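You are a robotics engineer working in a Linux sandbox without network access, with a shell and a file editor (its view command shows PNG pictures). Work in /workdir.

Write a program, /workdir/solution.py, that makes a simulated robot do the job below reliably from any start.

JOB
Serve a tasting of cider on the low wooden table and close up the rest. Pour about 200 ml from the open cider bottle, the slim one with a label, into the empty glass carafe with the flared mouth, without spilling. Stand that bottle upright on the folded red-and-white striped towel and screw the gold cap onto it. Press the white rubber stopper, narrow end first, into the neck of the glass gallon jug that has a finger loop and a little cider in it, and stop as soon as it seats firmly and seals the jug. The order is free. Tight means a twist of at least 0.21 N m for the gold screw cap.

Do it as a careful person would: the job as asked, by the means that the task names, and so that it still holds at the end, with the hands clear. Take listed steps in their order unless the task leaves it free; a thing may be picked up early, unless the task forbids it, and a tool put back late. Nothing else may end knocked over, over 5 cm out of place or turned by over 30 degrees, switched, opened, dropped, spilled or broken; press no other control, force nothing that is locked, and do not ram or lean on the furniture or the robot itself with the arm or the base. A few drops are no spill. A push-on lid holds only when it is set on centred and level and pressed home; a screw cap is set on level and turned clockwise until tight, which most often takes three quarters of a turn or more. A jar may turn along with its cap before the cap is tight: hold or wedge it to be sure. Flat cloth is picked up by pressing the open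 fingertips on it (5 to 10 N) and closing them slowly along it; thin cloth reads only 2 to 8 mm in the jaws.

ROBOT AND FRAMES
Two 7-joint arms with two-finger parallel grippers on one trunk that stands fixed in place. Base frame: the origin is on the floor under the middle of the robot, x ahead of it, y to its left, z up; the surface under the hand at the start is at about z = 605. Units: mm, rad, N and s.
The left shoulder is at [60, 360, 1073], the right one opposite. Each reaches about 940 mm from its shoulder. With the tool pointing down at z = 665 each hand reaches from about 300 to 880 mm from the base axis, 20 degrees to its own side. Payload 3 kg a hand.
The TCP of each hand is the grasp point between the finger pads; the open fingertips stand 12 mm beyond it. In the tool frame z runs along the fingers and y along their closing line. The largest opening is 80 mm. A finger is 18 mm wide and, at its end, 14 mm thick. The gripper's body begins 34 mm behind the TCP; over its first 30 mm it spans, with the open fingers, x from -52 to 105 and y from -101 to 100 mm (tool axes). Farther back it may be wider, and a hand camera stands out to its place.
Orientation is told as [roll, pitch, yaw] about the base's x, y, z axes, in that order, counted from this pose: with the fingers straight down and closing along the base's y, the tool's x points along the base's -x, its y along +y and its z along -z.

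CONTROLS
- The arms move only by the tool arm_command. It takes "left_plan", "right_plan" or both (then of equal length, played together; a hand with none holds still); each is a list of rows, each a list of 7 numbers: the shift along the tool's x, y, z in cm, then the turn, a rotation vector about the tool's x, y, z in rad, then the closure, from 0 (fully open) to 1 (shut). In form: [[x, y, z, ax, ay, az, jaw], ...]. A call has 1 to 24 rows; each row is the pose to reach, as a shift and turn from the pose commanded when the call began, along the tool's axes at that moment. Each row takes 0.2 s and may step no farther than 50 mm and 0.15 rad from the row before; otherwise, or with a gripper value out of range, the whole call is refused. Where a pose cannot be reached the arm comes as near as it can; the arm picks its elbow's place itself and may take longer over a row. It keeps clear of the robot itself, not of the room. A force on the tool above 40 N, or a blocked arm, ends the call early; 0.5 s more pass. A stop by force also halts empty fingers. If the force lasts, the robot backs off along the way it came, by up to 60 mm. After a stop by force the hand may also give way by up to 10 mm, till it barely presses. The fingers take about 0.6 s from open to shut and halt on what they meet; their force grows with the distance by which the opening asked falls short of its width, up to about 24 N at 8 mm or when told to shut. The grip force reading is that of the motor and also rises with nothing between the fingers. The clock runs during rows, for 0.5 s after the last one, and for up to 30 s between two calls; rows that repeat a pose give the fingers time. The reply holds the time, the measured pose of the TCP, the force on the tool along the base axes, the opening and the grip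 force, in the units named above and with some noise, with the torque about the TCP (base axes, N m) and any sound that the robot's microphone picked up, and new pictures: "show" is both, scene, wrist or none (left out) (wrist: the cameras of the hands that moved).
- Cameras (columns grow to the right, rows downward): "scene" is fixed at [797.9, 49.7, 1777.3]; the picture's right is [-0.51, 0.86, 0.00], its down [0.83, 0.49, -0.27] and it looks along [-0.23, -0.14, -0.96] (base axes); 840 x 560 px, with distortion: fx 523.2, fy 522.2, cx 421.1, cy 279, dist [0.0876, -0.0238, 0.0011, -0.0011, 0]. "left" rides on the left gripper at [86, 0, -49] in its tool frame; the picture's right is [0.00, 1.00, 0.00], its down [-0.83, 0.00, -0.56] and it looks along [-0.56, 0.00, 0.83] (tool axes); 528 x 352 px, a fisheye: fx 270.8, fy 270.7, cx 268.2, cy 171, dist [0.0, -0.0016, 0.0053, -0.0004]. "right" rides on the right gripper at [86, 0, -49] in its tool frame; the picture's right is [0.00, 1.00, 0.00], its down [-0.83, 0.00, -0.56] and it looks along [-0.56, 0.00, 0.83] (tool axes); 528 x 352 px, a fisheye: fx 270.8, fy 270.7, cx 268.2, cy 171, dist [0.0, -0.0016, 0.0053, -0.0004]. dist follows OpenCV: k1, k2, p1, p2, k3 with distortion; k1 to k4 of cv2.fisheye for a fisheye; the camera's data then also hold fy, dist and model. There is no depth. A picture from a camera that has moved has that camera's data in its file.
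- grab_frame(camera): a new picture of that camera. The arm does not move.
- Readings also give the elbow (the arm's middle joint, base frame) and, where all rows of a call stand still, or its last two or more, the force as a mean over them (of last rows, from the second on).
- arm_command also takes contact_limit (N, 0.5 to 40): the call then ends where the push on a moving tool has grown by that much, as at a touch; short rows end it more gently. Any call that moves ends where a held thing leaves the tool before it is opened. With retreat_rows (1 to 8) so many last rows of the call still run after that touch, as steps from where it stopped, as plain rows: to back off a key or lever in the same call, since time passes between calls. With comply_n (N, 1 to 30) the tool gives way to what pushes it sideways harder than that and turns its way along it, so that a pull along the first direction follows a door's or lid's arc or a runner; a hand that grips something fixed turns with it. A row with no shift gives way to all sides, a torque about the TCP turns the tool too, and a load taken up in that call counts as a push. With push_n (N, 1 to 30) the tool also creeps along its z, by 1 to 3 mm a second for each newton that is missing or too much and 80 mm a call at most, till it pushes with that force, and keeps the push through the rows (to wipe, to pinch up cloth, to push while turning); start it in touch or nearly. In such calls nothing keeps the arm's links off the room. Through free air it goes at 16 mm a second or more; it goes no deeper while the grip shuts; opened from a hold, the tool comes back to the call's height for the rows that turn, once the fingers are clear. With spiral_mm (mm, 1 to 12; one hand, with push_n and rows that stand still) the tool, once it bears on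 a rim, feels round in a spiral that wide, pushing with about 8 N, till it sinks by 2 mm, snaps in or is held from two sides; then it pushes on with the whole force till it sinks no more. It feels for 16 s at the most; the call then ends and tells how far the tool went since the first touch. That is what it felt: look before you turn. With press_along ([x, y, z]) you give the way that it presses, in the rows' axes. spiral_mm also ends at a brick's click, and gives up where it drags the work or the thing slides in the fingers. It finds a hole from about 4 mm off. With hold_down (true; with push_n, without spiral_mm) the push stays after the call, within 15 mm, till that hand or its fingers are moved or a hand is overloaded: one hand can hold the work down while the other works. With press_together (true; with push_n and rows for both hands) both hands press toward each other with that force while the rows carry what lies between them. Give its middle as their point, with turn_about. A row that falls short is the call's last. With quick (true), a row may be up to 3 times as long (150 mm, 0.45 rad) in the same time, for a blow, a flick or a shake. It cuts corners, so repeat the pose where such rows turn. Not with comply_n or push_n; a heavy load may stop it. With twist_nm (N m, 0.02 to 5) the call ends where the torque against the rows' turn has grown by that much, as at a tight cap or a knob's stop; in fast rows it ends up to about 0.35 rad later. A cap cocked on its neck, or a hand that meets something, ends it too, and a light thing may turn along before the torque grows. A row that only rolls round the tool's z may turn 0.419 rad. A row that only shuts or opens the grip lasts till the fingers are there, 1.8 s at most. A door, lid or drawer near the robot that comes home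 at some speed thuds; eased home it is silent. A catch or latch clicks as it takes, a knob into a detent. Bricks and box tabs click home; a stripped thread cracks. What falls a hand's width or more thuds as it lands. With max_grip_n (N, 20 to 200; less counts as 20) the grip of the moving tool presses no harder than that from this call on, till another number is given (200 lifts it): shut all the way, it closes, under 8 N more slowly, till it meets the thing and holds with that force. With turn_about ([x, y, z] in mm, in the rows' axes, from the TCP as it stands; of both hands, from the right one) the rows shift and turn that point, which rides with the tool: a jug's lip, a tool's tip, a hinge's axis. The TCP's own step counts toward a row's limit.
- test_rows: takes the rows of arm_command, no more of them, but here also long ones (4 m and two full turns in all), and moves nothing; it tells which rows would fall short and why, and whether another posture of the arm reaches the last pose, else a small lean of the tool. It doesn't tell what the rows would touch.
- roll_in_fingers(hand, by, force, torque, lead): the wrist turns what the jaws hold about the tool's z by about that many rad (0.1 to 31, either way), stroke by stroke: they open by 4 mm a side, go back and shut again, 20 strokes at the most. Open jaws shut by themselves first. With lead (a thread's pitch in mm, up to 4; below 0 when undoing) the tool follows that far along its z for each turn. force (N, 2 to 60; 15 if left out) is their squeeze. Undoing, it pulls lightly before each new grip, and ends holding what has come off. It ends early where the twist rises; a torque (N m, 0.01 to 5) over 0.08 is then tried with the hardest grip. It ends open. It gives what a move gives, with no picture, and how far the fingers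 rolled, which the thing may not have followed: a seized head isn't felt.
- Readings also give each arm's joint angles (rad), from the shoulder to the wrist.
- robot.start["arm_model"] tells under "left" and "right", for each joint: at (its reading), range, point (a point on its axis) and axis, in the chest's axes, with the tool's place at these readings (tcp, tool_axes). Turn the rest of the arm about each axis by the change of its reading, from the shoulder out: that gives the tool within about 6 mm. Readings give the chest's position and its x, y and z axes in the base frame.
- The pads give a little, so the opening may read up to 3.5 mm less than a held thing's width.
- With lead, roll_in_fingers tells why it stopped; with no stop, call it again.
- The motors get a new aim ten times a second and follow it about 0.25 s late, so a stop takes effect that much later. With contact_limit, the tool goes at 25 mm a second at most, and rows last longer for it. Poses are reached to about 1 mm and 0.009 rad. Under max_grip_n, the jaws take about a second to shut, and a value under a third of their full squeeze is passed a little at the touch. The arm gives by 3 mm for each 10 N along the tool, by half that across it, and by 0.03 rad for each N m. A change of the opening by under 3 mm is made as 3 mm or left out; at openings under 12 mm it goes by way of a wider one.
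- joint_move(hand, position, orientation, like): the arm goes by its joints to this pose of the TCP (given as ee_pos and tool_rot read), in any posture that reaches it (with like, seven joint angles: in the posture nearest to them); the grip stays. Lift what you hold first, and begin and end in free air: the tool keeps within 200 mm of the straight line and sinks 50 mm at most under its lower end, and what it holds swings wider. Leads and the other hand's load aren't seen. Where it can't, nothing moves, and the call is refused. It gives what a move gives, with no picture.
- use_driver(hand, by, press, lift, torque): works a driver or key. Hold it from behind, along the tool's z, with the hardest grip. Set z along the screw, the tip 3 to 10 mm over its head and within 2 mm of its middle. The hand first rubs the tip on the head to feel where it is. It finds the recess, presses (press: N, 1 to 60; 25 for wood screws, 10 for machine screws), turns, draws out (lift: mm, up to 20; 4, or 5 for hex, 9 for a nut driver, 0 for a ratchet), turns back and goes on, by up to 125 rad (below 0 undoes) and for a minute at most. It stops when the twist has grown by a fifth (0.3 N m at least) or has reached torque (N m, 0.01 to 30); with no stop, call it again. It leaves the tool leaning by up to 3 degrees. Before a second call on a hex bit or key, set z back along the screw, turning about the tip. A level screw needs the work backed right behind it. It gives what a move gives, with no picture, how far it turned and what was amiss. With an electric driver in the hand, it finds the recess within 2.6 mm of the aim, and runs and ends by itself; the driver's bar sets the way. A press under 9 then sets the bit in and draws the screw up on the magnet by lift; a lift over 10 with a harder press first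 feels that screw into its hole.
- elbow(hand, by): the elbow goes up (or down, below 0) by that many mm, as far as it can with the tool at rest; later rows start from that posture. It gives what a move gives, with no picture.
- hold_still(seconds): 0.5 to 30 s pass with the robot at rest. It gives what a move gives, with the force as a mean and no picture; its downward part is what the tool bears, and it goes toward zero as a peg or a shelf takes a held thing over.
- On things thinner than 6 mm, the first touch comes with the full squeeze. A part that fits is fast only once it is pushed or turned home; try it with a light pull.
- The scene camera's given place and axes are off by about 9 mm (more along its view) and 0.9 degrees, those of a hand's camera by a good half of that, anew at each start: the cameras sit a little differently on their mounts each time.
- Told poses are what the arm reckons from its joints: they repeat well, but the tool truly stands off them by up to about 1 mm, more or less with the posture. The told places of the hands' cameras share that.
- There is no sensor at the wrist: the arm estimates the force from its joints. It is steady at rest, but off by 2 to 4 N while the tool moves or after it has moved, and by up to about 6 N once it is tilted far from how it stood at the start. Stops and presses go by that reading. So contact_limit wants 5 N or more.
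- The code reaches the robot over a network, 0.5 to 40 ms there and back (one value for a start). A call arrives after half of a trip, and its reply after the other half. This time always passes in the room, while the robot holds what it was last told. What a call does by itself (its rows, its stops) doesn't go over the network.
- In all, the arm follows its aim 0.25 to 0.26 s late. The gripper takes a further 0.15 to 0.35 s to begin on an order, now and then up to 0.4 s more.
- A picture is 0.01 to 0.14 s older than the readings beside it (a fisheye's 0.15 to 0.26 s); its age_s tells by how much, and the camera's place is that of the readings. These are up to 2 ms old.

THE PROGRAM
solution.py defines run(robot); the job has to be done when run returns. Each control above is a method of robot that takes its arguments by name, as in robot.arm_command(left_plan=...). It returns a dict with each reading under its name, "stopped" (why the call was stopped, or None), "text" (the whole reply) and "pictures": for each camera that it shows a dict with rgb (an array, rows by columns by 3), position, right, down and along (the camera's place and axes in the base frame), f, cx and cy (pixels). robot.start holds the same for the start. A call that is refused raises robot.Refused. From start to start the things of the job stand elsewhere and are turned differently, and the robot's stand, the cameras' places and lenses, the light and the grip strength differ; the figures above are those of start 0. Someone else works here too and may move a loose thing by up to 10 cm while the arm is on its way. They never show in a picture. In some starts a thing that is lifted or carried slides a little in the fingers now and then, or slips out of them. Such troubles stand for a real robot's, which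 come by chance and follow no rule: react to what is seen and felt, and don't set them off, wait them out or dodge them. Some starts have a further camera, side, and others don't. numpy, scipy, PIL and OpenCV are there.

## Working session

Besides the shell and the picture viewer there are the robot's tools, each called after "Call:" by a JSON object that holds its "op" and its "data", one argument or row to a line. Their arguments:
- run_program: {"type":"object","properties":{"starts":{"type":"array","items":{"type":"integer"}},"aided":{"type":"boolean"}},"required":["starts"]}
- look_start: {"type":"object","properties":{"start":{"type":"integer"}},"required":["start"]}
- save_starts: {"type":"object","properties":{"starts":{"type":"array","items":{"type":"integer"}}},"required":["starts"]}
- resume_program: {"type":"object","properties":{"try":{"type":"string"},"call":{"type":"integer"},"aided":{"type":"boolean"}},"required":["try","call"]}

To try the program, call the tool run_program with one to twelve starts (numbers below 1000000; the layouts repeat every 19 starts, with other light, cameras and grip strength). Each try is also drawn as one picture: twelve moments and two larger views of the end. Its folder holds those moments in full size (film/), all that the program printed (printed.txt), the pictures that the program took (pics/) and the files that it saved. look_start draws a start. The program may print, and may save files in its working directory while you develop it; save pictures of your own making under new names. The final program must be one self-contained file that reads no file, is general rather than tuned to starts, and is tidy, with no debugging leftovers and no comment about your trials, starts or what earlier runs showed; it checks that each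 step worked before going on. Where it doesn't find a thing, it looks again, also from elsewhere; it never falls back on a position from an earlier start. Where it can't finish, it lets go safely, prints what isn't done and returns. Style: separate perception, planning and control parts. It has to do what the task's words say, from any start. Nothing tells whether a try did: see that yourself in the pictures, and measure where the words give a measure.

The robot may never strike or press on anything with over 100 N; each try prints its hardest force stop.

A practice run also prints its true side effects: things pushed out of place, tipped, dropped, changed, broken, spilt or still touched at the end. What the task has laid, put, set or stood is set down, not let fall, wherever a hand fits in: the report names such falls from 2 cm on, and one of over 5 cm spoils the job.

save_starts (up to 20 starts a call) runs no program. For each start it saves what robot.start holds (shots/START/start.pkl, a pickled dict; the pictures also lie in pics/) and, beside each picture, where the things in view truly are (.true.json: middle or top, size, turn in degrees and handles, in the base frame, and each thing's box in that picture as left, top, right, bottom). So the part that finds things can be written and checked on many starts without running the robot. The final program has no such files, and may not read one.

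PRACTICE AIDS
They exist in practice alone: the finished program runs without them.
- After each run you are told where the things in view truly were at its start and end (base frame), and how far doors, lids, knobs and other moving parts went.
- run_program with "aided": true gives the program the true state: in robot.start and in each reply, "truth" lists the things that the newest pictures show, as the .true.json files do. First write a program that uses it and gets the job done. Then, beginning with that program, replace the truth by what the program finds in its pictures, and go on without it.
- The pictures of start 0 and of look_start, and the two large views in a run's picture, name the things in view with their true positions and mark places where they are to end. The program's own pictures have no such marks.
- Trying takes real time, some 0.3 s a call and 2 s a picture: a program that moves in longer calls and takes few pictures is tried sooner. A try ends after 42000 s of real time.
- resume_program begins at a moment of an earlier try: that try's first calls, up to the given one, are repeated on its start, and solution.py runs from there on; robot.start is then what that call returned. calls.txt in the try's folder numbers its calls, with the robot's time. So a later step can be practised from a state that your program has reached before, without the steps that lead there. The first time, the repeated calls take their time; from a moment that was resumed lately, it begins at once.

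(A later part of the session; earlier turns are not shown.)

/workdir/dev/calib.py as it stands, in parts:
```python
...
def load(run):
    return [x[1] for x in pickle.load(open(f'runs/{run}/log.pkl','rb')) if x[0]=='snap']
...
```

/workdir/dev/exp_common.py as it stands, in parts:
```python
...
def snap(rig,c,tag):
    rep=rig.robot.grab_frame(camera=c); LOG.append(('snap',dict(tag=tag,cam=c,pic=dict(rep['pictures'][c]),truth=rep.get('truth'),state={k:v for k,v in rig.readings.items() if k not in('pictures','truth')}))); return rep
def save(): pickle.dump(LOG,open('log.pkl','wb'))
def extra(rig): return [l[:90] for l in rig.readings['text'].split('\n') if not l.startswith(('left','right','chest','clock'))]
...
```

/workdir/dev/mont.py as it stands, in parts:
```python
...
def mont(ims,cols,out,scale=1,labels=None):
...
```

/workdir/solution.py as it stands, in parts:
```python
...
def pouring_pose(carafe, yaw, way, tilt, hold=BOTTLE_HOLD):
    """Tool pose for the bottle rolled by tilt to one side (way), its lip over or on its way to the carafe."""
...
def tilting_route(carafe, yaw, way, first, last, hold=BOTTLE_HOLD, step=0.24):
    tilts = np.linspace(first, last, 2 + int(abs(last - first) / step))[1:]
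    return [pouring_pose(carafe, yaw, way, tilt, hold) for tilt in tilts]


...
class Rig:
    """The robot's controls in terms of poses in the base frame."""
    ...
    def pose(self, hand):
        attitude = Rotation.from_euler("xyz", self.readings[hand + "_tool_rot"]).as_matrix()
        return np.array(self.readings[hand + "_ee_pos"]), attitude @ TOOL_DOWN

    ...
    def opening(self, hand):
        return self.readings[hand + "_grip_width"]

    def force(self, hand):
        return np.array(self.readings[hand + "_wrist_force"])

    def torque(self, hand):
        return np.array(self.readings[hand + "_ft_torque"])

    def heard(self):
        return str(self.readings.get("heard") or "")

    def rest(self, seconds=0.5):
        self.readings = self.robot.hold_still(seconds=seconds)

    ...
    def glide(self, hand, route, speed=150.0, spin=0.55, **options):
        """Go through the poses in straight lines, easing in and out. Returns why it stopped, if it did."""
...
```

```bash
cd /workdir && cat src/d_plan.py src/e_moves.py
```

```text
# ----------------------------------------------------------------------------------------------
# Planning
# ----------------------------------------------------------------------------------------------

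# Balls (x, y, z, radius) in the left tool's frame; the right hand is their mirror image.
FINGER_BALLS = [(0, y, z, 11) for y in (-46, 46) for z in (2, -14)]
PALM_BALLS = ([(0, y, z, 31) for y in (-72, -36, 0, 36, 72) for z in (-65, -75)]
              + [(0, y, -48, 14) for y in (-86, -56, 56, 86)]
              + [(0, -58, -28, 11), (0, 58, -28, 11), (86, 0, -54, 24), (55, 0, -80, 14), (-38, 0, -55, 20)])
WRIST_BALLS = [(0, 0, -125, 46), (0, 0, -165, 46), (0, 0, -207, 50), (0, 0, -240, 48),
               (-42, 42, -130, 36), (0, -80, -105, 20)]
TOOL_BALLS = np.array(FINGER_BALLS + PALM_BALLS + WRIST_BALLS, float)
HAND_BALLS = len(FINGER_BALLS) + len(PALM_BALLS)
NO_LOAD = np.zeros((0, 4))

BEAM_FRONT, BEAM_TOP = 190.0, 745.0
POLE = (-60.0, 0.0, 45.0, 1800.0)
EASY_POSTURE = np.array([0.0, 0.3, 0.0, 1.8, 0.0, 1.3, -0.8])
POSTURE_SPREAD = np.array([0.6, 0.5, 0.6, 0.4, 1.2, 0.6, 1.5])
STRETCHED_ELBOW = 0.5
LEAST_ROOM, AMPLE_ROOM = 8.0, 45.0
LEAST_PLAY, AMPLE_PLAY = 0.1, 0.45


class Arm:
    """Kinematics of one arm; every method takes a batch of postures."""

    def __init__(self, start, hand):
        model, chest = start["arm_model"][hand], np.array(start["chest position"])
        self.side = SIDE[hand]
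        self.rest = np.array(model["at"])
        self.low, self.high = np.array(model["range"]).T
        self.low[3] = max(self.low[3], STRETCHED_ELBOW)
        self.points = np.vstack([model["point"], model["tcp"]]) + chest
        self.axes = unit(model["axis"])
        self.tool_axes = squared_up(np.array(model["tool_axes"]).T)
        self.cross = np.cross(np.eye(3), self.axes[:, None])

    def forward(self, q):
        """TCP, tool axes, joint points and joint axes."""
        angle = (np.atleast_2d(q) - self.rest)[..., None, None]
        turns = np.eye(3) + np.sin(angle) * self.cross + (1 - np.cos(angle)) * (self.cross @ self.cross)
        frame = np.broadcast_to(np.eye(3), turns[:, 0].shape)
        place = np.broadcast_to(self.points[0], (len(turns), 3))
        points, axes = [], []
        for joint, link in enumerate(np.diff(self.points, axis=0)):
            points.append(place)
            axes.append(frame @ self.axes[joint])
            frame = frame @ turns[:, joint]
            place = place + frame @ link
        return place, frame @ self.tool_axes, np.stack(points, 1), np.stack(axes, 1)

    def step_toward(self, q, place, axes, damping=1e-4):
        """The smallest joint change toward a pose, which is how the robot follows rows."""
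        tcp, tool, points, joint_axes = self.forward(q)
        columns = np.concatenate([np.cross(joint_axes, tcp[:, None] - points) / 1000, joint_axes], 2)
        miss = np.c_[(place - tcp) / 1000, turn_vector(axes @ tool.transpose(0, 2, 1))]
        gram = columns.transpose(0, 2, 1) @ columns + damping * np.eye(6)
        return (columns @ np.linalg.solve(gram, miss[..., None]))[..., 0], np.abs(miss).max(1)

    def solve(self, q, place, axes):
        """Postures that reach the poses from the guesses q, and which of them succeeded."""
        for damping in [1e-2] * 22 + [1e-4] * 14:
            change, miss = self.step_toward(q, place, axes, damping)
            change *= np.minimum(1, 0.5 / (np.abs(change).max(1, keepdims=True) + 1e-9))
            q = np.clip(q + change, self.low + 1.5 * LEAST_PLAY, self.high - 1.5 * LEAST_PLAY)
        return q, miss < 1e-3

    def play(self, q):
        """How far the nearest joint is from its limit."""
        return np.minimum(q - self.low, self.high - q).min(-1)

    def balls(self, q, load=NO_LOAD):
        """Centres and radii of balls that enclose the load, hand, wrist and links, in that order."""
        tcp, tool, points, axes = self.forward(q)
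        shoulder, elbow, wrist = points[:, 1], points[:, 3], points[:, 5]
        upper, fore, inward = -self.side * axes[:, 2], self.side * axes[:, 4], -self.side * axes[:, 5]
        links = [(wrist + inward * 10, 56), (wrist + inward * 72, 54), (wrist + fore * 50 + inward * 80, 40),
                 (wrist + fore * 100 + inward * 75, 38), (wrist + fore * 150 + inward * 55, 42)]
        links += [(wrist + fore * d, 60) for d in (210, 260, 320)]
        links += [(elbow + axes[:, 3] * d, 60) for d in (-50, 0, 50)]
        links += [(shoulder + upper * d, 62) for d in (240, 160, 80, 0)]
        carried = np.vstack([load, TOOL_BALLS * [1, self.side, 1, 1]])
        centres = np.concatenate([tcp[:, None] + carried[:, :3] @ tool.transpose(0, 2, 1),
                                  np.stack([centre for centre, _ in links], 1)], 1)
        return centres, np.r_[carried[:, 3], [radius for _, radius in links]]


def gap_to_cylinder(centres, x, y, radius, top):
    out, over = np.hypot(centres[..., 0] - x, centres[..., 1] - y) - radius, centres[..., 2] - top
    return np.hypot(np.maximum(out, 0), np.maximum(over, 0)) + np.minimum(np.maximum(out, over), 0)


@dataclass
class Choices:
    """Candidate motions: for each its option's number, first and last posture, and worst margins."""
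    option: np.ndarray
    first: np.ndarray
    last: np.ndarray
    room: np.ndarray
    play: np.ndarray

    def __len__(self):
        return len(self.option)

    def take(self, index):
        return Choices(*(column[index] for column in vars(self).values()))

    def merit(self):
        return np.minimum(self.room, AMPLE_ROOM) + 80 * np.minimum(self.play, AMPLE_PLAY)


class Planner:
    """Finds motions of one arm among the things on the table and the other arm."""

    def __init__(self, arm, posture, places, other_balls, load=NO_LOAD):
        self.arm, self.posture, self.places, self.load = arm, posture, places, load
        self.other_centres, self.other_radii = other_balls
        self.random = np.random.default_rng(0)

    def room(self, q, touching=()):
        """Least gap to anything. The hand and its load may come up to the things named in touching."""
        centres, radii = self.arm.balls(q, self.load)
        tips, hand = len(self.load) + len(FINGER_BALLS), len(self.load) + HAND_BALLS
        gap = centres[..., 2] - TABLE_Z + 15
        gap[:, :tips] += 35
        gap[:, :hand] += 15
        gap = np.minimum(gap, np.hypot(np.maximum(centres[..., 0] - BEAM_FRONT, 0),
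                                       np.maximum(centres[..., 2] - BEAM_TOP, 0)))
        gap = np.minimum(gap, gap_to_cylinder(centres, *POLE))
        for name, xy in self.places.items():
            first = hand if name in touching else 0
            for radius, height in ENVELOPES[name]:
                near = gap_to_cylinder(centres[:, first:], xy[0], xy[1], radius, TABLE_Z + height)
                gap[:, first:] = np.minimum(gap[:, first:], near)
        apart = (centres ** 2).sum(-1)[..., None] - 2 * centres @ self.other_centres.T + (self.other_centres ** 2).sum(1)
        gap = np.minimum(gap, (np.sqrt(np.maximum(apart, 0)) - self.other_radii).min(-1) - 20)
        return (gap - radii).min(1)

    def staying(self, count):
        """Choices that all begin in the present posture."""
        q = np.tile(self.posture, (count, 1))
        return Choices(np.arange(count), q, q, np.full(count, np.inf), np.full(count, np.inf))

    def entering(self, place, axes, guesses=14, touching=()):
        """Choices of posture for each of the poses."""
        count = len(axes)
        option = np.repeat(np.arange(count), guesses)
        q = EASY_POSTURE + self.random.normal(size=(len(option), 7)) * POSTURE_SPREAD
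        q[::guesses] = self.posture
        q, solved = self.arm.solve(np.clip(q, self.arm.low, self.arm.high),
                                   np.broadcast_to(place, (count, 3))[option], axes[option])
        room = self.room(q, touching)
        return Choices(option, q, q, room, self.arm.play(q)).take(solved & (room > LEAST_ROOM))

    def following(self, choices, route, touching=()):
        """The choices that can go on along the route: straight moves to one pose per option."""
        for place, axes in route:
            if not len(choices):
                break
            place = place[choices.option] if np.ndim(place) == 2 else place
            axes = axes[choices.option] if np.ndim(axes) == 3 else axes
            q, room, play = choices.last, choices.room, choices.play
            tcp, tool = self.arm.forward(q)[:2]
            swing = turn_vector(tool.transpose(0, 2, 1) @ axes)
            steps = 1 + int(max(np.linalg.norm(place - tcp, axis=1).max() / 25, np.linalg.norm(swing, axis=1).max() / 0.13))
            for share in np.arange(1, steps + 1) / steps:
                before, aim = q, (tcp + (place - tcp) * share, tool @ turn(swing * share))
                for _ in range(2):
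                    change, miss = self.arm.step_toward(q, *aim)
                    q = q + change
                smooth = (miss < 0.01) & (np.abs(q - before).max(1) < 0.4)
                room = np.minimum(room, self.room(q, touching))
                play = np.where(smooth, np.minimum(play, self.arm.play(q)), -1)
            choices = Choices(choices.option, choices.first, q, room, play)
            choices = choices.take((room > LEAST_ROOM) & (play > LEAST_PLAY))
        return choices

    def joint_path(self, goal):
        """Postures to pass on the way to goal with room to spare, or None."""
        here = self.posture
        need = min(30.0, self.room(here)[0] - 3, self.room(goal)[0] - 3)
        shares = np.linspace(0, 1, 25)[:, None]
        if self.room(here + (goal - here) * shares).min() > need:
            return [goal]
        spread = self.random.uniform(0.15, 0.7, (150, 1))
        vias = here + (goal - here) * self.random.uniform(0.2, 0.8, (150, 1)) + spread * self.random.normal(size=(150, 7))
        vias = vias[self.arm.play(vias) > 2 * LEAST_PLAY]
        for via in sorted(vias, key=lambda v: np.linalg.norm(v - here) + np.linalg.norm(v - goal)):
            if self.room(np.vstack([here + (via - here) * shares, via + (goal - via) * shares])).min() > need:
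                return [via, goal]
        return None

    def ranked(self, choices, cost=None):
        """The choices from best to worst; cost is a price for each option."""
        worth = choices.merit() - 3 * np.linalg.norm(choices.first - self.posture, axis=1)
        if cost is not None:
            worth = worth - cost[choices.option]
        return choices.take(np.argsort(-worth))


GRASP_HEIGHT = 130.0      # of the fingers above the bottle's foot
GRASP_DEPTH = 5.5         # of the bottle's axis beyond the TCP
APPROACH = 60.0           # straight way of the open hand onto the bottle
LIFT = 60.0
HIGH_LIFT = 350.0
LIP_RADIUS = 12.0
TILT_OVER_MOUTH = np.radians(55)
LAST_TILT = np.radians(98)
YAWS = np.radians(np.arange(-180, 180, 10.0))


@dataclass
class Hold:
    """Where a held thing is in the tool's frame: its foot and the way that its axis points."""
    foot: np.ndarray
    axis: np.ndarray

    def point(self, height):
        return self.foot + np.multiply.outer(height, self.axis)

    def balls(self, shape):
        heights = np.linspace(min(25.0, shape.height / 2), shape.height - 8, 1 + int(shape.height // 30))
        return np.c_[self.point(heights), shape.radius_at(heights) + 3]


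BOTTLE_HOLD = Hold(np.array([GRASP_HEIGHT, 0.0, GRASP_DEPTH]), np.array([-1.0, 0.0, 0.0]))


def bottle_pose(xy, foot_z, yaw, hold=BOTTLE_HOLD):
    """Tool pose that has the held bottle upright with its foot at xy and foot_z."""
    axes = from_the_side(yaw)
    return at_height(xy, foot_z) - axes @ hold.foot, axes


def pouring_pose(carafe, yaw, way, tilt, hold=BOTTLE_HOLD):
    """Tool pose for the bottle rolled by tilt to one side (way), its lip over or on its way to the carafe."""
    yaw, way = np.broadcast_arrays(yaw, way)
    forward = -way[..., None] * from_the_side(yaw)[..., 1]
    axes = from_the_side(yaw) @ about_z(way * tilt)
    lip = hold.point(SHAPES["bottle"].height) - way[..., None] * [0.0, LIP_RADIUS, 0.0]
    share = min(tilt / TILT_OVER_MOUTH, 1.0)
    ahead = np.interp(share, [0, 0.5, 1], [-110, -55, -6])
    over_rim = SHAPES["carafe"].height + 16 + 32 / np.tan(np.clip(tilt, TILT_OVER_MOUTH, np.pi / 2))
    height = np.interp(share, [0, 1], [SHAPES["bottle"].height + LIFT, over_rim])
    return at_height(carafe, TABLE_Z + height) + forward * ahead - (axes @ lip[..., None])[..., 0], axes


def tilting_route(carafe, yaw, way, first, last, hold=BOTTLE_HOLD, step=0.24):
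    tilts = np.linspace(first, last, 2 + int(abs(last - first) / step))[1:]
    return [pouring_pose(carafe, yaw, way, tilt, hold) for tilt in tilts]


def carrying_routes(start, goal):
    """Ways for the upright bottle between two lifted poses: straight, then over everything."""
    high = TABLE_Z + GRASP_HEIGHT + HIGH_LIFT
    return [[goal], [(at_height(start[0], high), start[1]), (at_height(goal[0], high), goal[1]), goal]]


def pick(route, option):
    """One option's poses out of a route that has a pose for each option."""
    return [(place[option] if np.ndim(place) == 2 else place, axes[option] if np.ndim(axes) == 3 else axes)
            for place, axes in route]
```

```bash
cd /workdir && cat src/f_control.py dev/exp_common.py dev/exp1.py dev/mont.py
```

```text
# ----------------------------------------------------------------------------------------------
# Control
# ----------------------------------------------------------------------------------------------

FULL_OPENING = 80.0
MOST_ROWS = 24


class Rig:
    """The robot's controls in terms of poses in the base frame."""

    def __init__(self, robot):
        self.robot = robot
        self.readings = robot.start
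        self.arms = {hand: Arm(robot.start, hand) for hand in HANDS}
        self.closure = {hand: 0.0 for hand in HANDS}

    def pose(self, hand):
        attitude = Rotation.from_euler("xyz", self.readings[hand + "_tool_rot"]).as_matrix()
        return np.array(self.readings[hand + "_ee_pos"]), attitude @ TOOL_DOWN

    def posture(self, hand):
        return np.array(self.readings[hand + "_joint angles"])

    def opening(self, hand):
        return self.readings[hand + "_grip_width"]

    def force(self, hand):
        return np.array(self.readings[hand + "_wrist_force"])

    def torque(self, hand):
        return np.array(self.readings[hand + "_ft_torque"])

    def heard(self):
        return str(self.readings.get("heard") or "")

    def rest(self, seconds=0.5):
        self.readings = self.robot.hold_still(seconds=seconds)

    def picture(self, camera):
        return self.robot.grab_frame(camera=camera)["pictures"][camera]

    def rows(self, hand, steps, **options):
        """Play steps (shift in mm, turn in rad; tool axes). Returns why they were cut short, if they were."""
        plan = [[*map(float, np.asarray(step[:3]) / 10), *map(float, step[3:]), self.closure[hand]] for step in steps]
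        self.readings = self.robot.arm_command(**{hand + "_plan": plan}, **options)
        return self.readings["stopped"]

    def grip(self, hand, opening):
        self.closure[hand] = float(1 - opening / FULL_OPENING)
        self.rows(hand, np.zeros((3, 6)))
        return self.opening(hand)

    def glide(self, hand, route, speed=150.0, spin=0.55, **options):
        """Go through the poses in straight lines, easing in and out. Returns why it stopped, if it did."""
        poses = [self.pose(hand), *route]
        legs = [(b[0] - a[0], turn_vector(a[1].T @ b[1])) for a, b in zip(poses, poses[1:])]
        ends = np.cumsum([1e-3 + max(np.linalg.norm(shift) / speed, np.linalg.norm(swing) / spin) for shift, swing in legs])
        count = int(np.ceil(ends[-1] / 0.2)) + (2 if ends[-1] > 0.4 else 0)
        pace = np.minimum(np.minimum(np.arange(1, count + 1), np.arange(count, 0, -1)), 3.0)
        aims = []
        for progress in np.interp(np.cumsum(pace) / pace.sum() * ends[-1], np.r_[0, ends], np.arange(len(poses))):
            leg = min(int(progress), len(legs) - 1)
            aims.append((poses[leg][0] + legs[leg][0] * (progress - leg), poses[leg][1] @ turn(legs[leg][1] * (progress - leg))))
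        place, axes = poses[0]
        for batch in np.array_split(np.arange(count), int(np.ceil(count / 20))):
            steps = [np.r_[axes.T @ (aims[i][0] - place), turn_vector(axes.T @ aims[i][1])] for i in batch]
            if self.rows(hand, steps, **options):
                return self.readings["stopped"]
            place, axes = aims[batch[-1]]
        return None

    def miss(self, hand, place, axes):
        here, tool = self.pose(hand)
        return np.linalg.norm(place - here), np.linalg.norm(turn_vector(tool.T @ axes))

    def go(self, hand, route, within=1.5, **options):
        """Glide along the route and correct the last pose till it is within so many mm."""
        if self.glide(hand, route, **options):
            raise Trouble(f"the {hand} hand met something on its way")
        for _ in range(3):
            shift, swing = self.miss(hand, *route[-1])
            if shift > 25 or swing > 0.15:
                raise Trouble(f"the {hand} hand fell short of a pose")
            if max(shift, swing * 150) < within:
                break
            self.glide(hand, route[-1:])

    def swing(self, hand, postures):
        """Go through the postures by the joints, in hops short enough to keep to the planned way."""
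        arm = self.arms[hand]
        for goal in postures:
            here = self.posture(hand)
            hops = int(np.ceil(np.abs(goal - here).max() / 0.8))
            for share in np.arange(1, hops + 1) / hops:
                q = here + (goal - here) * share
                place, axes = (part[0] for part in arm.forward(q)[:2])
                attitude = Rotation.from_matrix(axes @ TOOL_DOWN).as_euler("xyz")
                try:
                    self.readings = self.robot.joint_move(hand=hand, position=place.tolist(),
                                                          orientation=attitude.tolist(), like=q.tolist())
                except self.robot.Refused as refusal:
                    raise Trouble(f"the {hand} arm could not change its posture") from refusal
                if self.readings["stopped"]:
                    raise Trouble(f"the {hand} arm met something on its way")


import pickle,time
np.set_printoptions(precision=2,suppress=True,linewidth=200)
LOG=[]
def snap(rig,c,tag):
    rep=rig.robot.grab_frame(camera=c); LOG.append(('snap',dict(tag=tag,cam=c,pic=dict(rep['pictures'][c]),truth=rep.get('truth'),state={k:v for k,v in rig.readings.items() if k not in('pictures','truth')}))); return rep
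def save(): pickle.dump(LOG,open('log.pkl','wb'))
def extra(rig): return [l[:90] for l in rig.readings['text'].split('\n') if not l.startswith(('left','right','chest','clock'))]
def mk(rig,h,places,load=NO_LOAD):
    o='left' if h=='right' else 'right'; X,r=rig.arms[o].balls(rig.posture(o))
    return Planner(rig.arms[h],rig.posture(h),places,(X[0],r),load)
def enter(rig,h,pl,ch,cost=None):
    ch=pl.ranked(ch,cost)
    for i in range(min(len(ch),12)):
        path=pl.joint_path(ch.first[i])
        if path is not None:
            print('enter',ch.option[i],ch.room[i].round(),ch.play[i].round(2),ch.first[i],len(path)); rig.swing(h,path); print('  off',rig.posture(h)-ch.first[i]); return ch.option[i]
    raise Trouble('no path')
def run(robot):
    try: go(robot)
    finally: save()
def go(robot):
    rig=Rig(robot); A=np.array
    P=dict(bottle=A([573,240.]),carafe=A([566,-33.]),jug=A([656,-215.]),towel=A([754,259.]),carboy=A([967,-119.]),cap=A([450,30.]),stopper=A([430,-130.]))
    rig.go('right',[(A([400,-480,1150.]),TOOL_DOWN)])
    pl=mk(rig,'left',P); t=time.time()
    g,R=bottle_pose(P['bottle'],TABLE_Z,YAWS); pre=g-R[...,2]*APPROACH; hov=pre+[0,0,200]
    ch=pl.following(pl.following(pl.entering(hov,R),[(pre,R)]),[(g,R),(g+[0,0,LIFT],R)],('bottle',)); ch=pl.ranked(ch); ch=ch.take(np.arange(min(len(ch),30)))
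    rest={k:v for k,v in P.items() if k!='bottle'}; pl2=mk(rig,'left',rest,BOTTLE_HOLD.balls(SHAPES['bottle']))
    i,yaw,way=combinations(np.arange(len(ch)),YAWS[::2],[1.,-1.]); c2=ch.take(i); c2.option=np.arange(len(i))
    c2=pl2.following(c2,[pouring_pose(P['carafe'],yaw,way,0)]); c2=pl2.following(c2,tilting_route(P['carafe'],yaw,way,0,LAST_TILT),('carafe',))
    print(len(ch),len(c2),time.time()-t)
    o=enter(rig,'left',pl,c2); k=ch.option[i[o]]; yaw,way=yaw[o],way[o]; print(np.degrees([YAWS[k],yaw]),way)
    rig.go('left',[(hov[k],R[k])]); snap(rig,'left','hov'); rig.go('left',[(pre[k],R[k])],within=.6); snap(rig,'left','pre'); rig.rest(); print('f',rig.force('left'))
    print(rig.glide('left',[(g[k],R[k])],speed=25,contact_limit=7)); rig.go('left',[(g[k],R[k])],within=.6); snap(rig,'left','at')
    print('w',rig.grip('left',0),rig.force('left'),rig.readings['left_grip_force']); snap(rig,'left','grip')
    rig.go('left',[(g[k]+[0,0,LIFT],R[k])],speed=60); rig.rest(); print('w',rig.opening('left'),rig.force('left'),rig.torque('left')); r=snap(rig,'left','lift'); print([t for t in r['truth'] if 'bottle' in t['name']])
    rig.go('left',[pouring_pose(P['carafe'],yaw,way,0)],speed=100,spin=.4)
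    rig.go('left',tilting_route(P['carafe'],yaw,way,0,TILT_OVER_MOUTH),speed=80,spin=.25)
    az,el,d=combinations(YAWS,[.3,.45,.6],[290.,350]); tg=at_height(P['carafe'],TABLE_Z+60)
    eye=tg+d[:,None]*(heading(az)*np.cos(el)[:,None]+UP*np.sin(el)[:,None]); p,Rw=looking(eye,tg,UP)
    pl=mk(rig,'right',rest); o=enter(rig,'right',pl,pl.entering(p,Rw,6),20*el+d/20); print(np.degrees(az[o]),el[o],d[o]); rig.go('right',[(p[o],Rw[o])]); rig.rest()
    r=snap(rig,'right','empty'); print([t for t in r['truth'] if 'bottle' in t['name']]); snap(rig,'scene','s'); snap(rig,'left','l')
    th=55
    for n in [62,66,68,70,72,73,74,75,76,77,78,78,78,78,78,78,79,80,80,80,80,80]:
        rig.glide('left',[pouring_pose(P['carafe'],yaw,way,np.radians(n))],spin=.1)
        r=snap(rig,'right',f'p{n}'); print(n,rig.readings['clock'],np.degrees(np.arccos(-rig.pose('left')[1][2,0])).round(2),rig.force('left'),extra(rig),[(t['tilt'],{k:v for k,v in t.items() if k not in('name','centre','size','yaw','tilt','foot_top_z')}) for t in r['truth'] if 'bottle' in t['name'] or 'cara' in t['name']])
    rig.go('left',tilting_route(P['carafe'],yaw,way,np.radians(80),0),speed=80,spin=.3); rig.rest(); snap(rig,'right','done'); print('w',rig.opening('left'),rig.force('left'),rig.torque('left'))
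import pickle,sys,numpy as np,cv2
from PIL import Image
def mont(ims,cols,out,scale=1,labels=None):
    H=max(i.shape[0] for i in ims);W=max(i.shape[1] for i in ims)
    o=[]
    for k,i in enumerate(ims):
        c=np.zeros((H,W,3),np.uint8); c[:i.shape[0],:i.shape[1]]=i if i.ndim==3 else i[...,None]
        if scale!=1: c=cv2.resize(c,None,fx=scale,fy=scale,interpolation=cv2.INTER_CUBIC if scale>1 else cv2.INTER_AREA)
        if labels: cv2.putText(c,str(labels[k]),(5,18),0,.6,(255,0,255),2)
        o.append(c)
    while len(o)%cols: o.append(o[0]*0)
    Image.fromarray(np.vstack([np.hstack(o[i:i+cols]) for i in range(0,len(o),cols)])).save(out)
if __name__=='__main__':
    L=[x[1] for x in pickle.load(open(sys.argv[1]+'/log.pkl','rb')) if x[0]=='snap']
    sel=eval(sys.argv[2]) if len(sys.argv)>2 else range(len(L))
    L=[(i,L[i]) for i in sel]
    mont([x['pic']['rgb'] for i,x in L],int(sys.argv[3]) if len(sys.argv)>3 else 3,'dev/m.png',float(sys.argv[4]) if len(sys.argv)>4 else 1,[f"{i}:{x['tag']}" for i,x in L])
```

```bash
cd /workdir && cat runs/010_start16/printed.txt | cut -c1-260 && python3 dev/mont.py runs/010_start16 "[0,1,2,3,4,5,6,7,8]" 3 1
```

```text
30 150 1.3951637744903564
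enter 9 12.0 0.49 [-0.53  0.76  0.31  1.74  0.94  1.82 -2.48] 1
solution.py:528: UserWarning: Gimbal lock detected. Setting third angle to zero since it is not possible to uniquely determine all angles.
  o=enter(rig,'left',pl,c2); k=ch.option[i[o]]; yaw,way=yaw[o],way[o]; print(np.degrees([YAWS[k],yaw]),way)
  off [-0.01  0.01  0.02 -0.   -0.01 -0.    0.01]
[-110. -100.] -1.0
f [ 0.5 -0.6 -1.1]
None
w 72.2 [ 0.1 -0.2  0. ] 23.6
w 72.2 [  0.   -0.4 -10.6] [ 0.1  -0.07 -0.17]
[{'name': 'dry cider bottle', 'centre': [573.0, 240.0, 805.0], 'size': [74.0, 74.0, 280.0], 'yaw': 147.0, 'tilt': 0, 'foot_top_z': [665.0, 945.0]}]
enter 37 79.0 0.5 [-1.33  1.13  0.94  2.53 -2.17  0.2   0.41] 1
  off [-0.01  0.    0.    0.    0.    0.01 -0.01]
-119.99999999999999 0.3 350.0
[{'name': 'dry cider bottle', 'centre': [440.0, -11.0, 823.0], 'size': [74.0, 74.0, 280.0], 'yaw': 148.0, 'tilt': 55, 'foot_top_z': [705.0, 940.0]}]
62 42.5 62.21 [  0.1  -0.2 -10.2] [] [(62, {}), (0, {})]
66 44.2 66.11 [ -0.9   0.2 -10.3] [] [(66, {}), (0, {})]
68 45.1 68.0 [  0.7  -0.9 -10.8] [] [(68, {}), (0, {})]
70 46.1 69.89 [ 0.8 -0.8 -9.7] [] [(70, {}), (0, {})]
72 47.0 71.84 [  0.8   0.  -10.4] [] [(72, {}), (0, {})]
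73 47.9 73.1 [ 0.  -0.5 -9.6] [] [(73, {}), (0, {})]
74 48.6 74.07 [ -0.6   0.4 -10.6] [] [(74, {}), (0, {})]
75 49.4 75.1 [  0.6  -0.3 -10.6] [] [(75, {}), (0, {})]
76 50.1 75.96 [ 0.4 -0.3 -9.9] [] [(76, {}), (0, {})]
77 50.8 76.88 [  0.8  -0.6 -10.3] [] [(77, {}), (0, {})]
78 51.7 78.43 [-1.2 -0.4 -9.8] [] [(78, {}), (0, {})]
78 52.4 77.91 [ -0.2   0.9 -10.9] [] [(78, {}), (0, {})]
78 53.1 77.91 [  0.6  -0.2 -10.6] [] [(78, {}), (0, {})]
78 53.9 77.91 [  0.    0.2 -11. ] [] [(78, {}), (0, {})]
78 54.6 78.03 [  0.9   0.1 -10. ] [] [(78, {}), (0, {})]
78 55.3 77.97 [ 0.6  0.  -9.7] [] [(78, {}), (0, {})]
79 56.0 79.0 [ -0.7  -0.2 -11. ] [] [(79, {}), (0, {})]
80 56.7 80.15 [ -0.1  -0.7 -10.9] [] [(80, {}), (0, {})]
80 57.5 79.63 [  1.5  -0.5 -10.3] [] [(80, {}), (0, {})]
80 58.2 80.09 [  0.6  -0.8 -10. ] [] [(80, {}), (0, {})]
80 58.9 80.2 [  0.2  -0.8 -10.7] [] [(80, {}), (0, {})]
80 59.6 80.2 [  0.2  -0.7 -10.6] [] [(80, {}), (0, {})]
w 72.2 [  0.9  -0.5 -10. ] [ 0.13  0.02 -0.26]
```

View /workdir/dev/m.png

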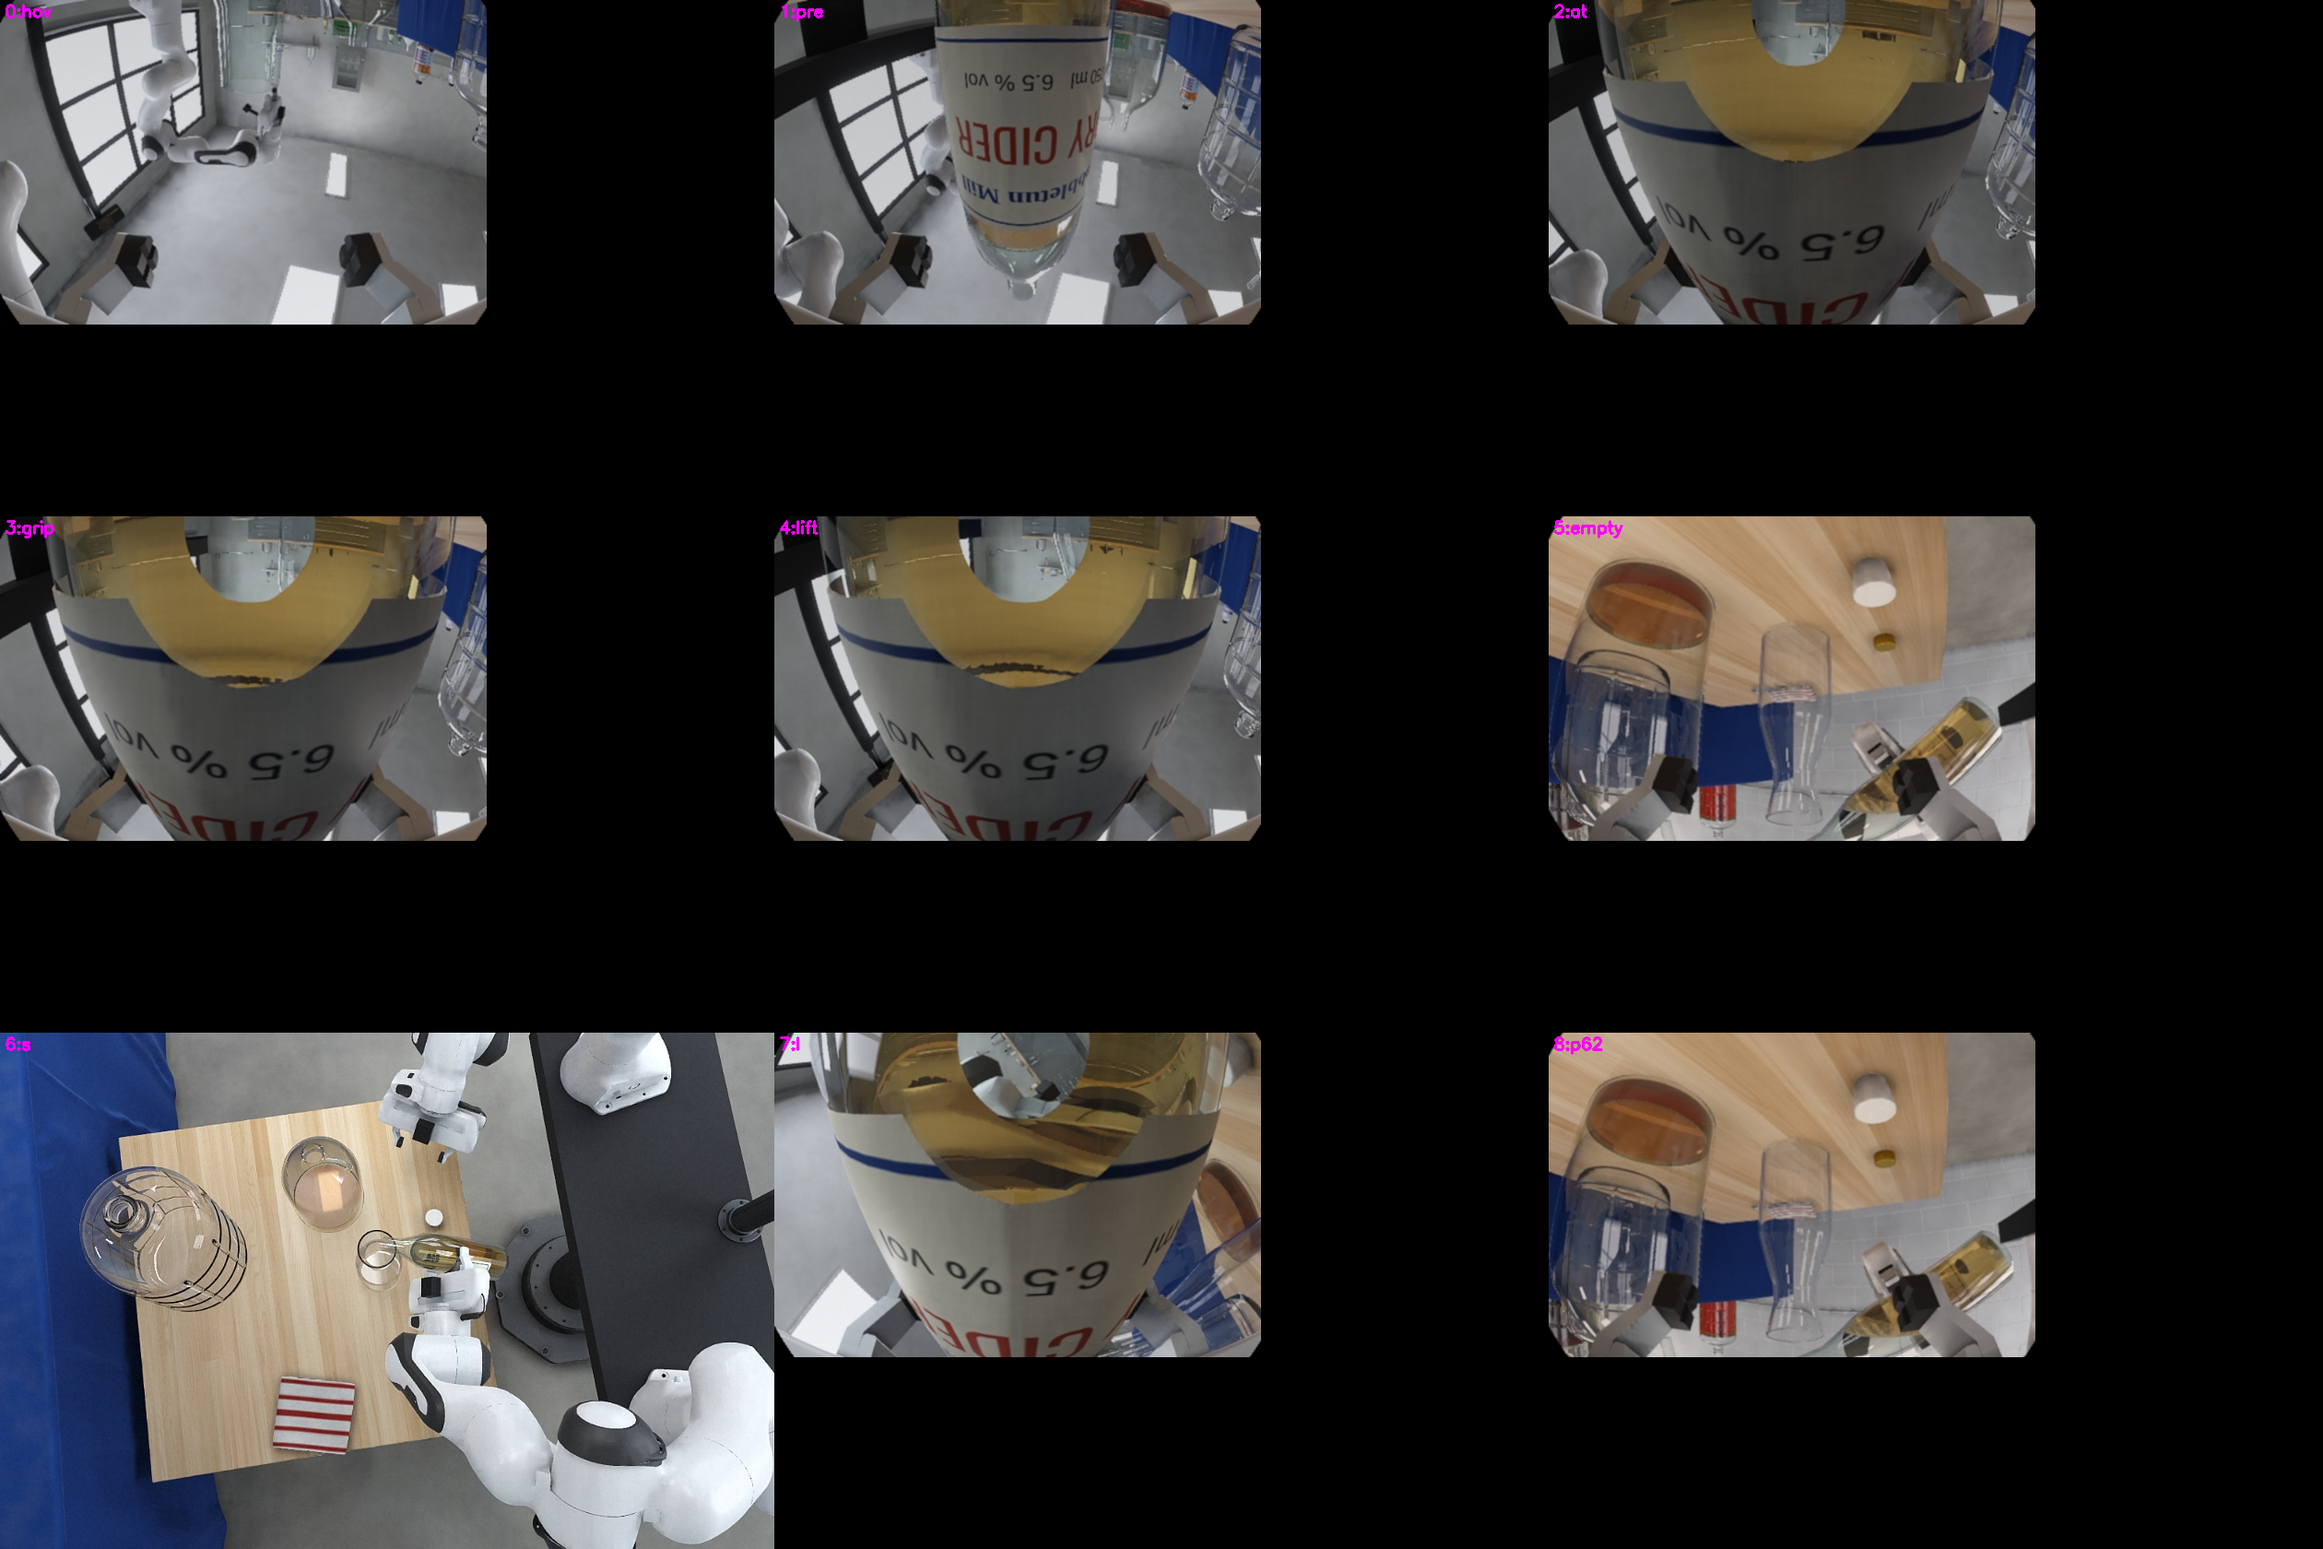

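```bash
cd /workdir && python3 - <<'E'
import pickle,sys,numpy as np
sys.path.insert(0,'dev')
from mont import mont
L=[x[1] for x in pickle.load(open('runs/010_start16/log.pkl','rb')) if x[0]=='snap']
sel=[5,13,15,17,18,20,23,24,25,27,29,30]
mont([L[i]['pic']['rgb'][90:352,190:400][::-1,::-1] for i in sel],6,'dev/m.png',1.5,[L[i]['tag'] for i in sel])
E
```

```text
(no output)
```

View /workdir/dev/m.png

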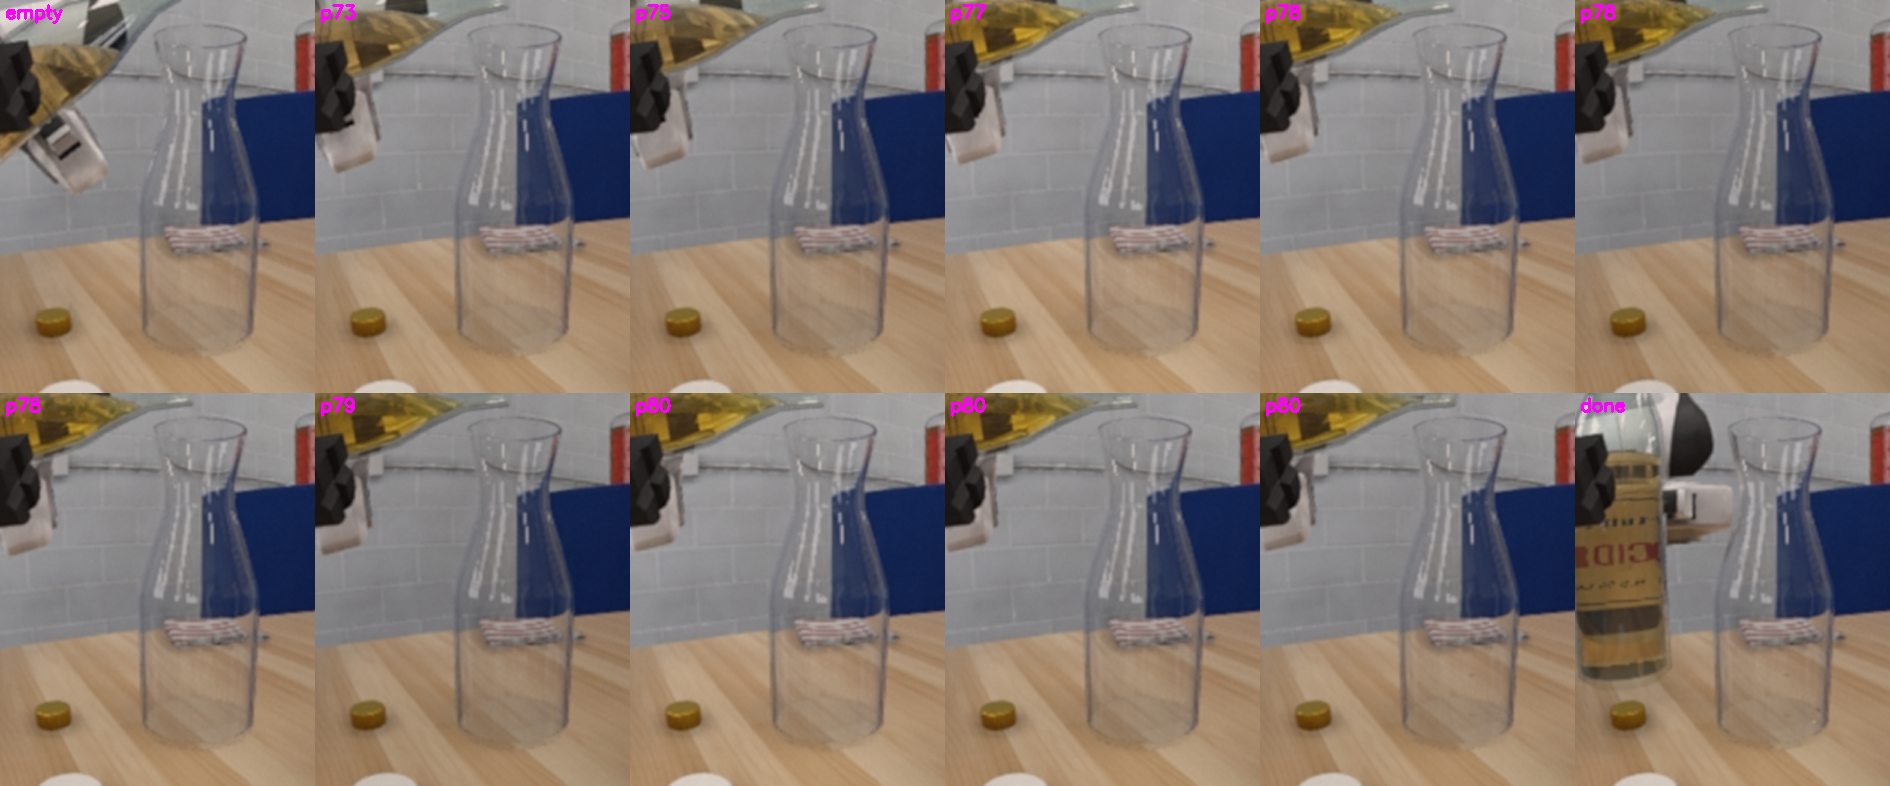

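```bash
cd /workdir && cut -c1-150 runs/010_start16/calls.txt | tail -75 | head -40; cut -c1-150 runs/010_start16/calls.txt | tail -8
```

```text
3 7.8 s joint_move
4 9.4 s joint_move
5 10.9 s joint_move
6 11.6 s arm_command
7 11.6 s grab_frame
8 13.9 s arm_command
9 13.9 s grab_frame
10 15.0 s hold_still
11 18.5 s arm_command
12 19.2 s arm_command
13 19.2 s grab_frame
14 20.7 s arm_command
15 20.7 s grab_frame
16 22.8 s arm_command
17 23.8 s hold_still
18 23.8 s grab_frame
19 27.7 s arm_command
20 30.6 s arm_command
21 33.3 s arm_command
22 35.1 s joint_move
23 36.8 s joint_move
24 38.4 s joint_move
25 39.1 s arm_command
26 40.2 s hold_still
27 40.2 s grab_frame
28 40.2 s grab_frame
29 40.2 s grab_frame
30 42.5 s arm_command
31 42.5 s grab_frame
32 44.2 s arm_command
33 44.2 s grab_frame
34 45.1 s arm_command
35 45.2 s grab_frame
36 46.1 s arm_command
37 46.1 s grab_frame
38 47.0 s arm_command
39 47.0 s grab_frame
40 47.9 s arm_command
41 47.9 s grab_frame
42 48.6 s arm_command
70 58.9 s arm_command
71 58.9 s grab_frame
72 59.6 s arm_command
73 59.6 s grab_frame
74 62.7 s arm_command
75 65.8 s arm_command
76 66.8 s hold_still
77 66.8 s grab_frame
```

```bash
cd /workdir && ls shots | head -30; ls shots/* | head -20; cat >> dev/exp_common.py <<'E'
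def resumed(robot,closure):
    if 'arm_model' not in robot.start:
        robot.start['arm_model']=ARM_MODEL
    rig=Rig(robot); rig.closure.update(closure); return rig
E
python3 - <<'E'
import pickle,glob
f=sorted(glob.glob('/workdir/shots/16/start.pkl'))
print(f)
s=pickle.load(open(f[0],'rb'))
open('/workdir/dev/exp_common.py','a').write('ARM_MODEL='+repr(s['arm_model'])+'\n')
print(list(s.keys()))
E
cat > dev/exp2.py <<'E'
def go(robot):
    print(list(robot.start.keys()))
    rig=resumed(robot,{'left':1.0}); A=np.array
    C=A([566,-33.]); yaw=np.radians(-100); way=-1.
    for n in [81,81,82,82,82,83,83,83,83,84,84,84,84,84,84,85,85,85,85,85,85,85,85,86,86,86,86,86,86,86,86,87,87,87,87,87,87,87,87]:
        rig.glide('left',[pouring_pose(C,yaw,way,np.radians(n))],spin=.1)
        r=snap(rig,'right',f'p{n}'); print(n,rig.readings['clock'],np.degrees(np.arccos(-rig.pose('left')[1][2,0])).round(2),rig.force('left'),rig.torque('left'),extra(rig),rig.heard())
    rig.go('left',tilting_route(C,yaw,way,np.radians(87),0),speed=80,spin=.3); rig.rest(2); snap(rig,'right','done'); print('w',rig.opening('left'),rig.force('left'),rig.torque('left'))
E
cat > mk.sh <<'E'
#!/bin/bash
cd /workdir
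if [ -n "$1" ]; then cat src/[a-f]_*.py dev/exp_common.py dev/$1.py > solution.py; else cat src/[a-z]_*.py > solution.py; fi
python3 -m py_compile solution.py && echo built
E
chmod +x mk.sh; ./mk.sh exp2
```

```text
0
1
10
11
12
13
14
15
16
17
18
19
2
3
4
5
6
7
8
9
shots/0:
pics
start.pkl

shots/1:
pics
start.pkl

shots/10:
pics
start.pkl

shots/11:
pics
start.pkl

shots/12:
pics
start.pkl

['/workdir/shots/16/start.pkl']
['stopped', 'text', 'clock', 'left_ee_pos', 'left_tool_rot', 'left_wrist_force', 'left_ft_torque', 'left_grip_width', 'left_grip_force', 'left_joint angles', 'left_elbow', 'right_ee_pos', 'right_tool_rot', 'right_wrist_force', 'right_ft_torque', 'right_grip_width', 'right_grip_force', 'right_joint angles', 'right_elbow', 'chest position', 'chest axes', 'pictures', 'arm_model']
built
```

Call:
{"op": "resume_program", "data": {
  "try": "010_start16",
  "call": 72,
  "aided": true
}}

```text
start 16: the program crashed; ended at 60 s after 0 calls; force stops 0; side effects: cider tipped; cider is still touched; picture: runs/011_start16/film.png
truly, at the start (base frame, mm): dry cider bottle middle [573.0, 240.0, 745.0], turned 146.0 degrees; carafe middle [566.0, -33.0, 730.0], turned -166.0 degrees; folded tea towel middle [754.0, 259.0, 613.0], turned -105.0 degrees; gallon jug with bung middle [656.0, -215.0, 757.0], turned 163.0 degrees
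truly, at the end (base frame, mm): dry cider bottle middle [423.0, -8.0, 865.0], turned 117.0 degrees; carafe middle [566.0, -33.0, 730.0], turned -166.0 degrees; folded tea towel middle [754.0, 259.0, 613.0], turned -105.0 degrees; gallon jug with bung middle [656.0, -215.0, 757.0], turned 163.0 degrees; rubber bung middle [430.0, -130.0, 622.0], turned -90.0 degrees; gold screw cap middle [450.0, 30.0, 613.0], turned -90.0 degrees
Traceback (most recent call last):
KeyError: 'run'
```

```bash
cd /workdir && cat >> dev/exp_common.py <<'E'
def run(robot):
    try: go(robot)
    finally: save()
E
./mk.sh exp2
```

```text
built
```

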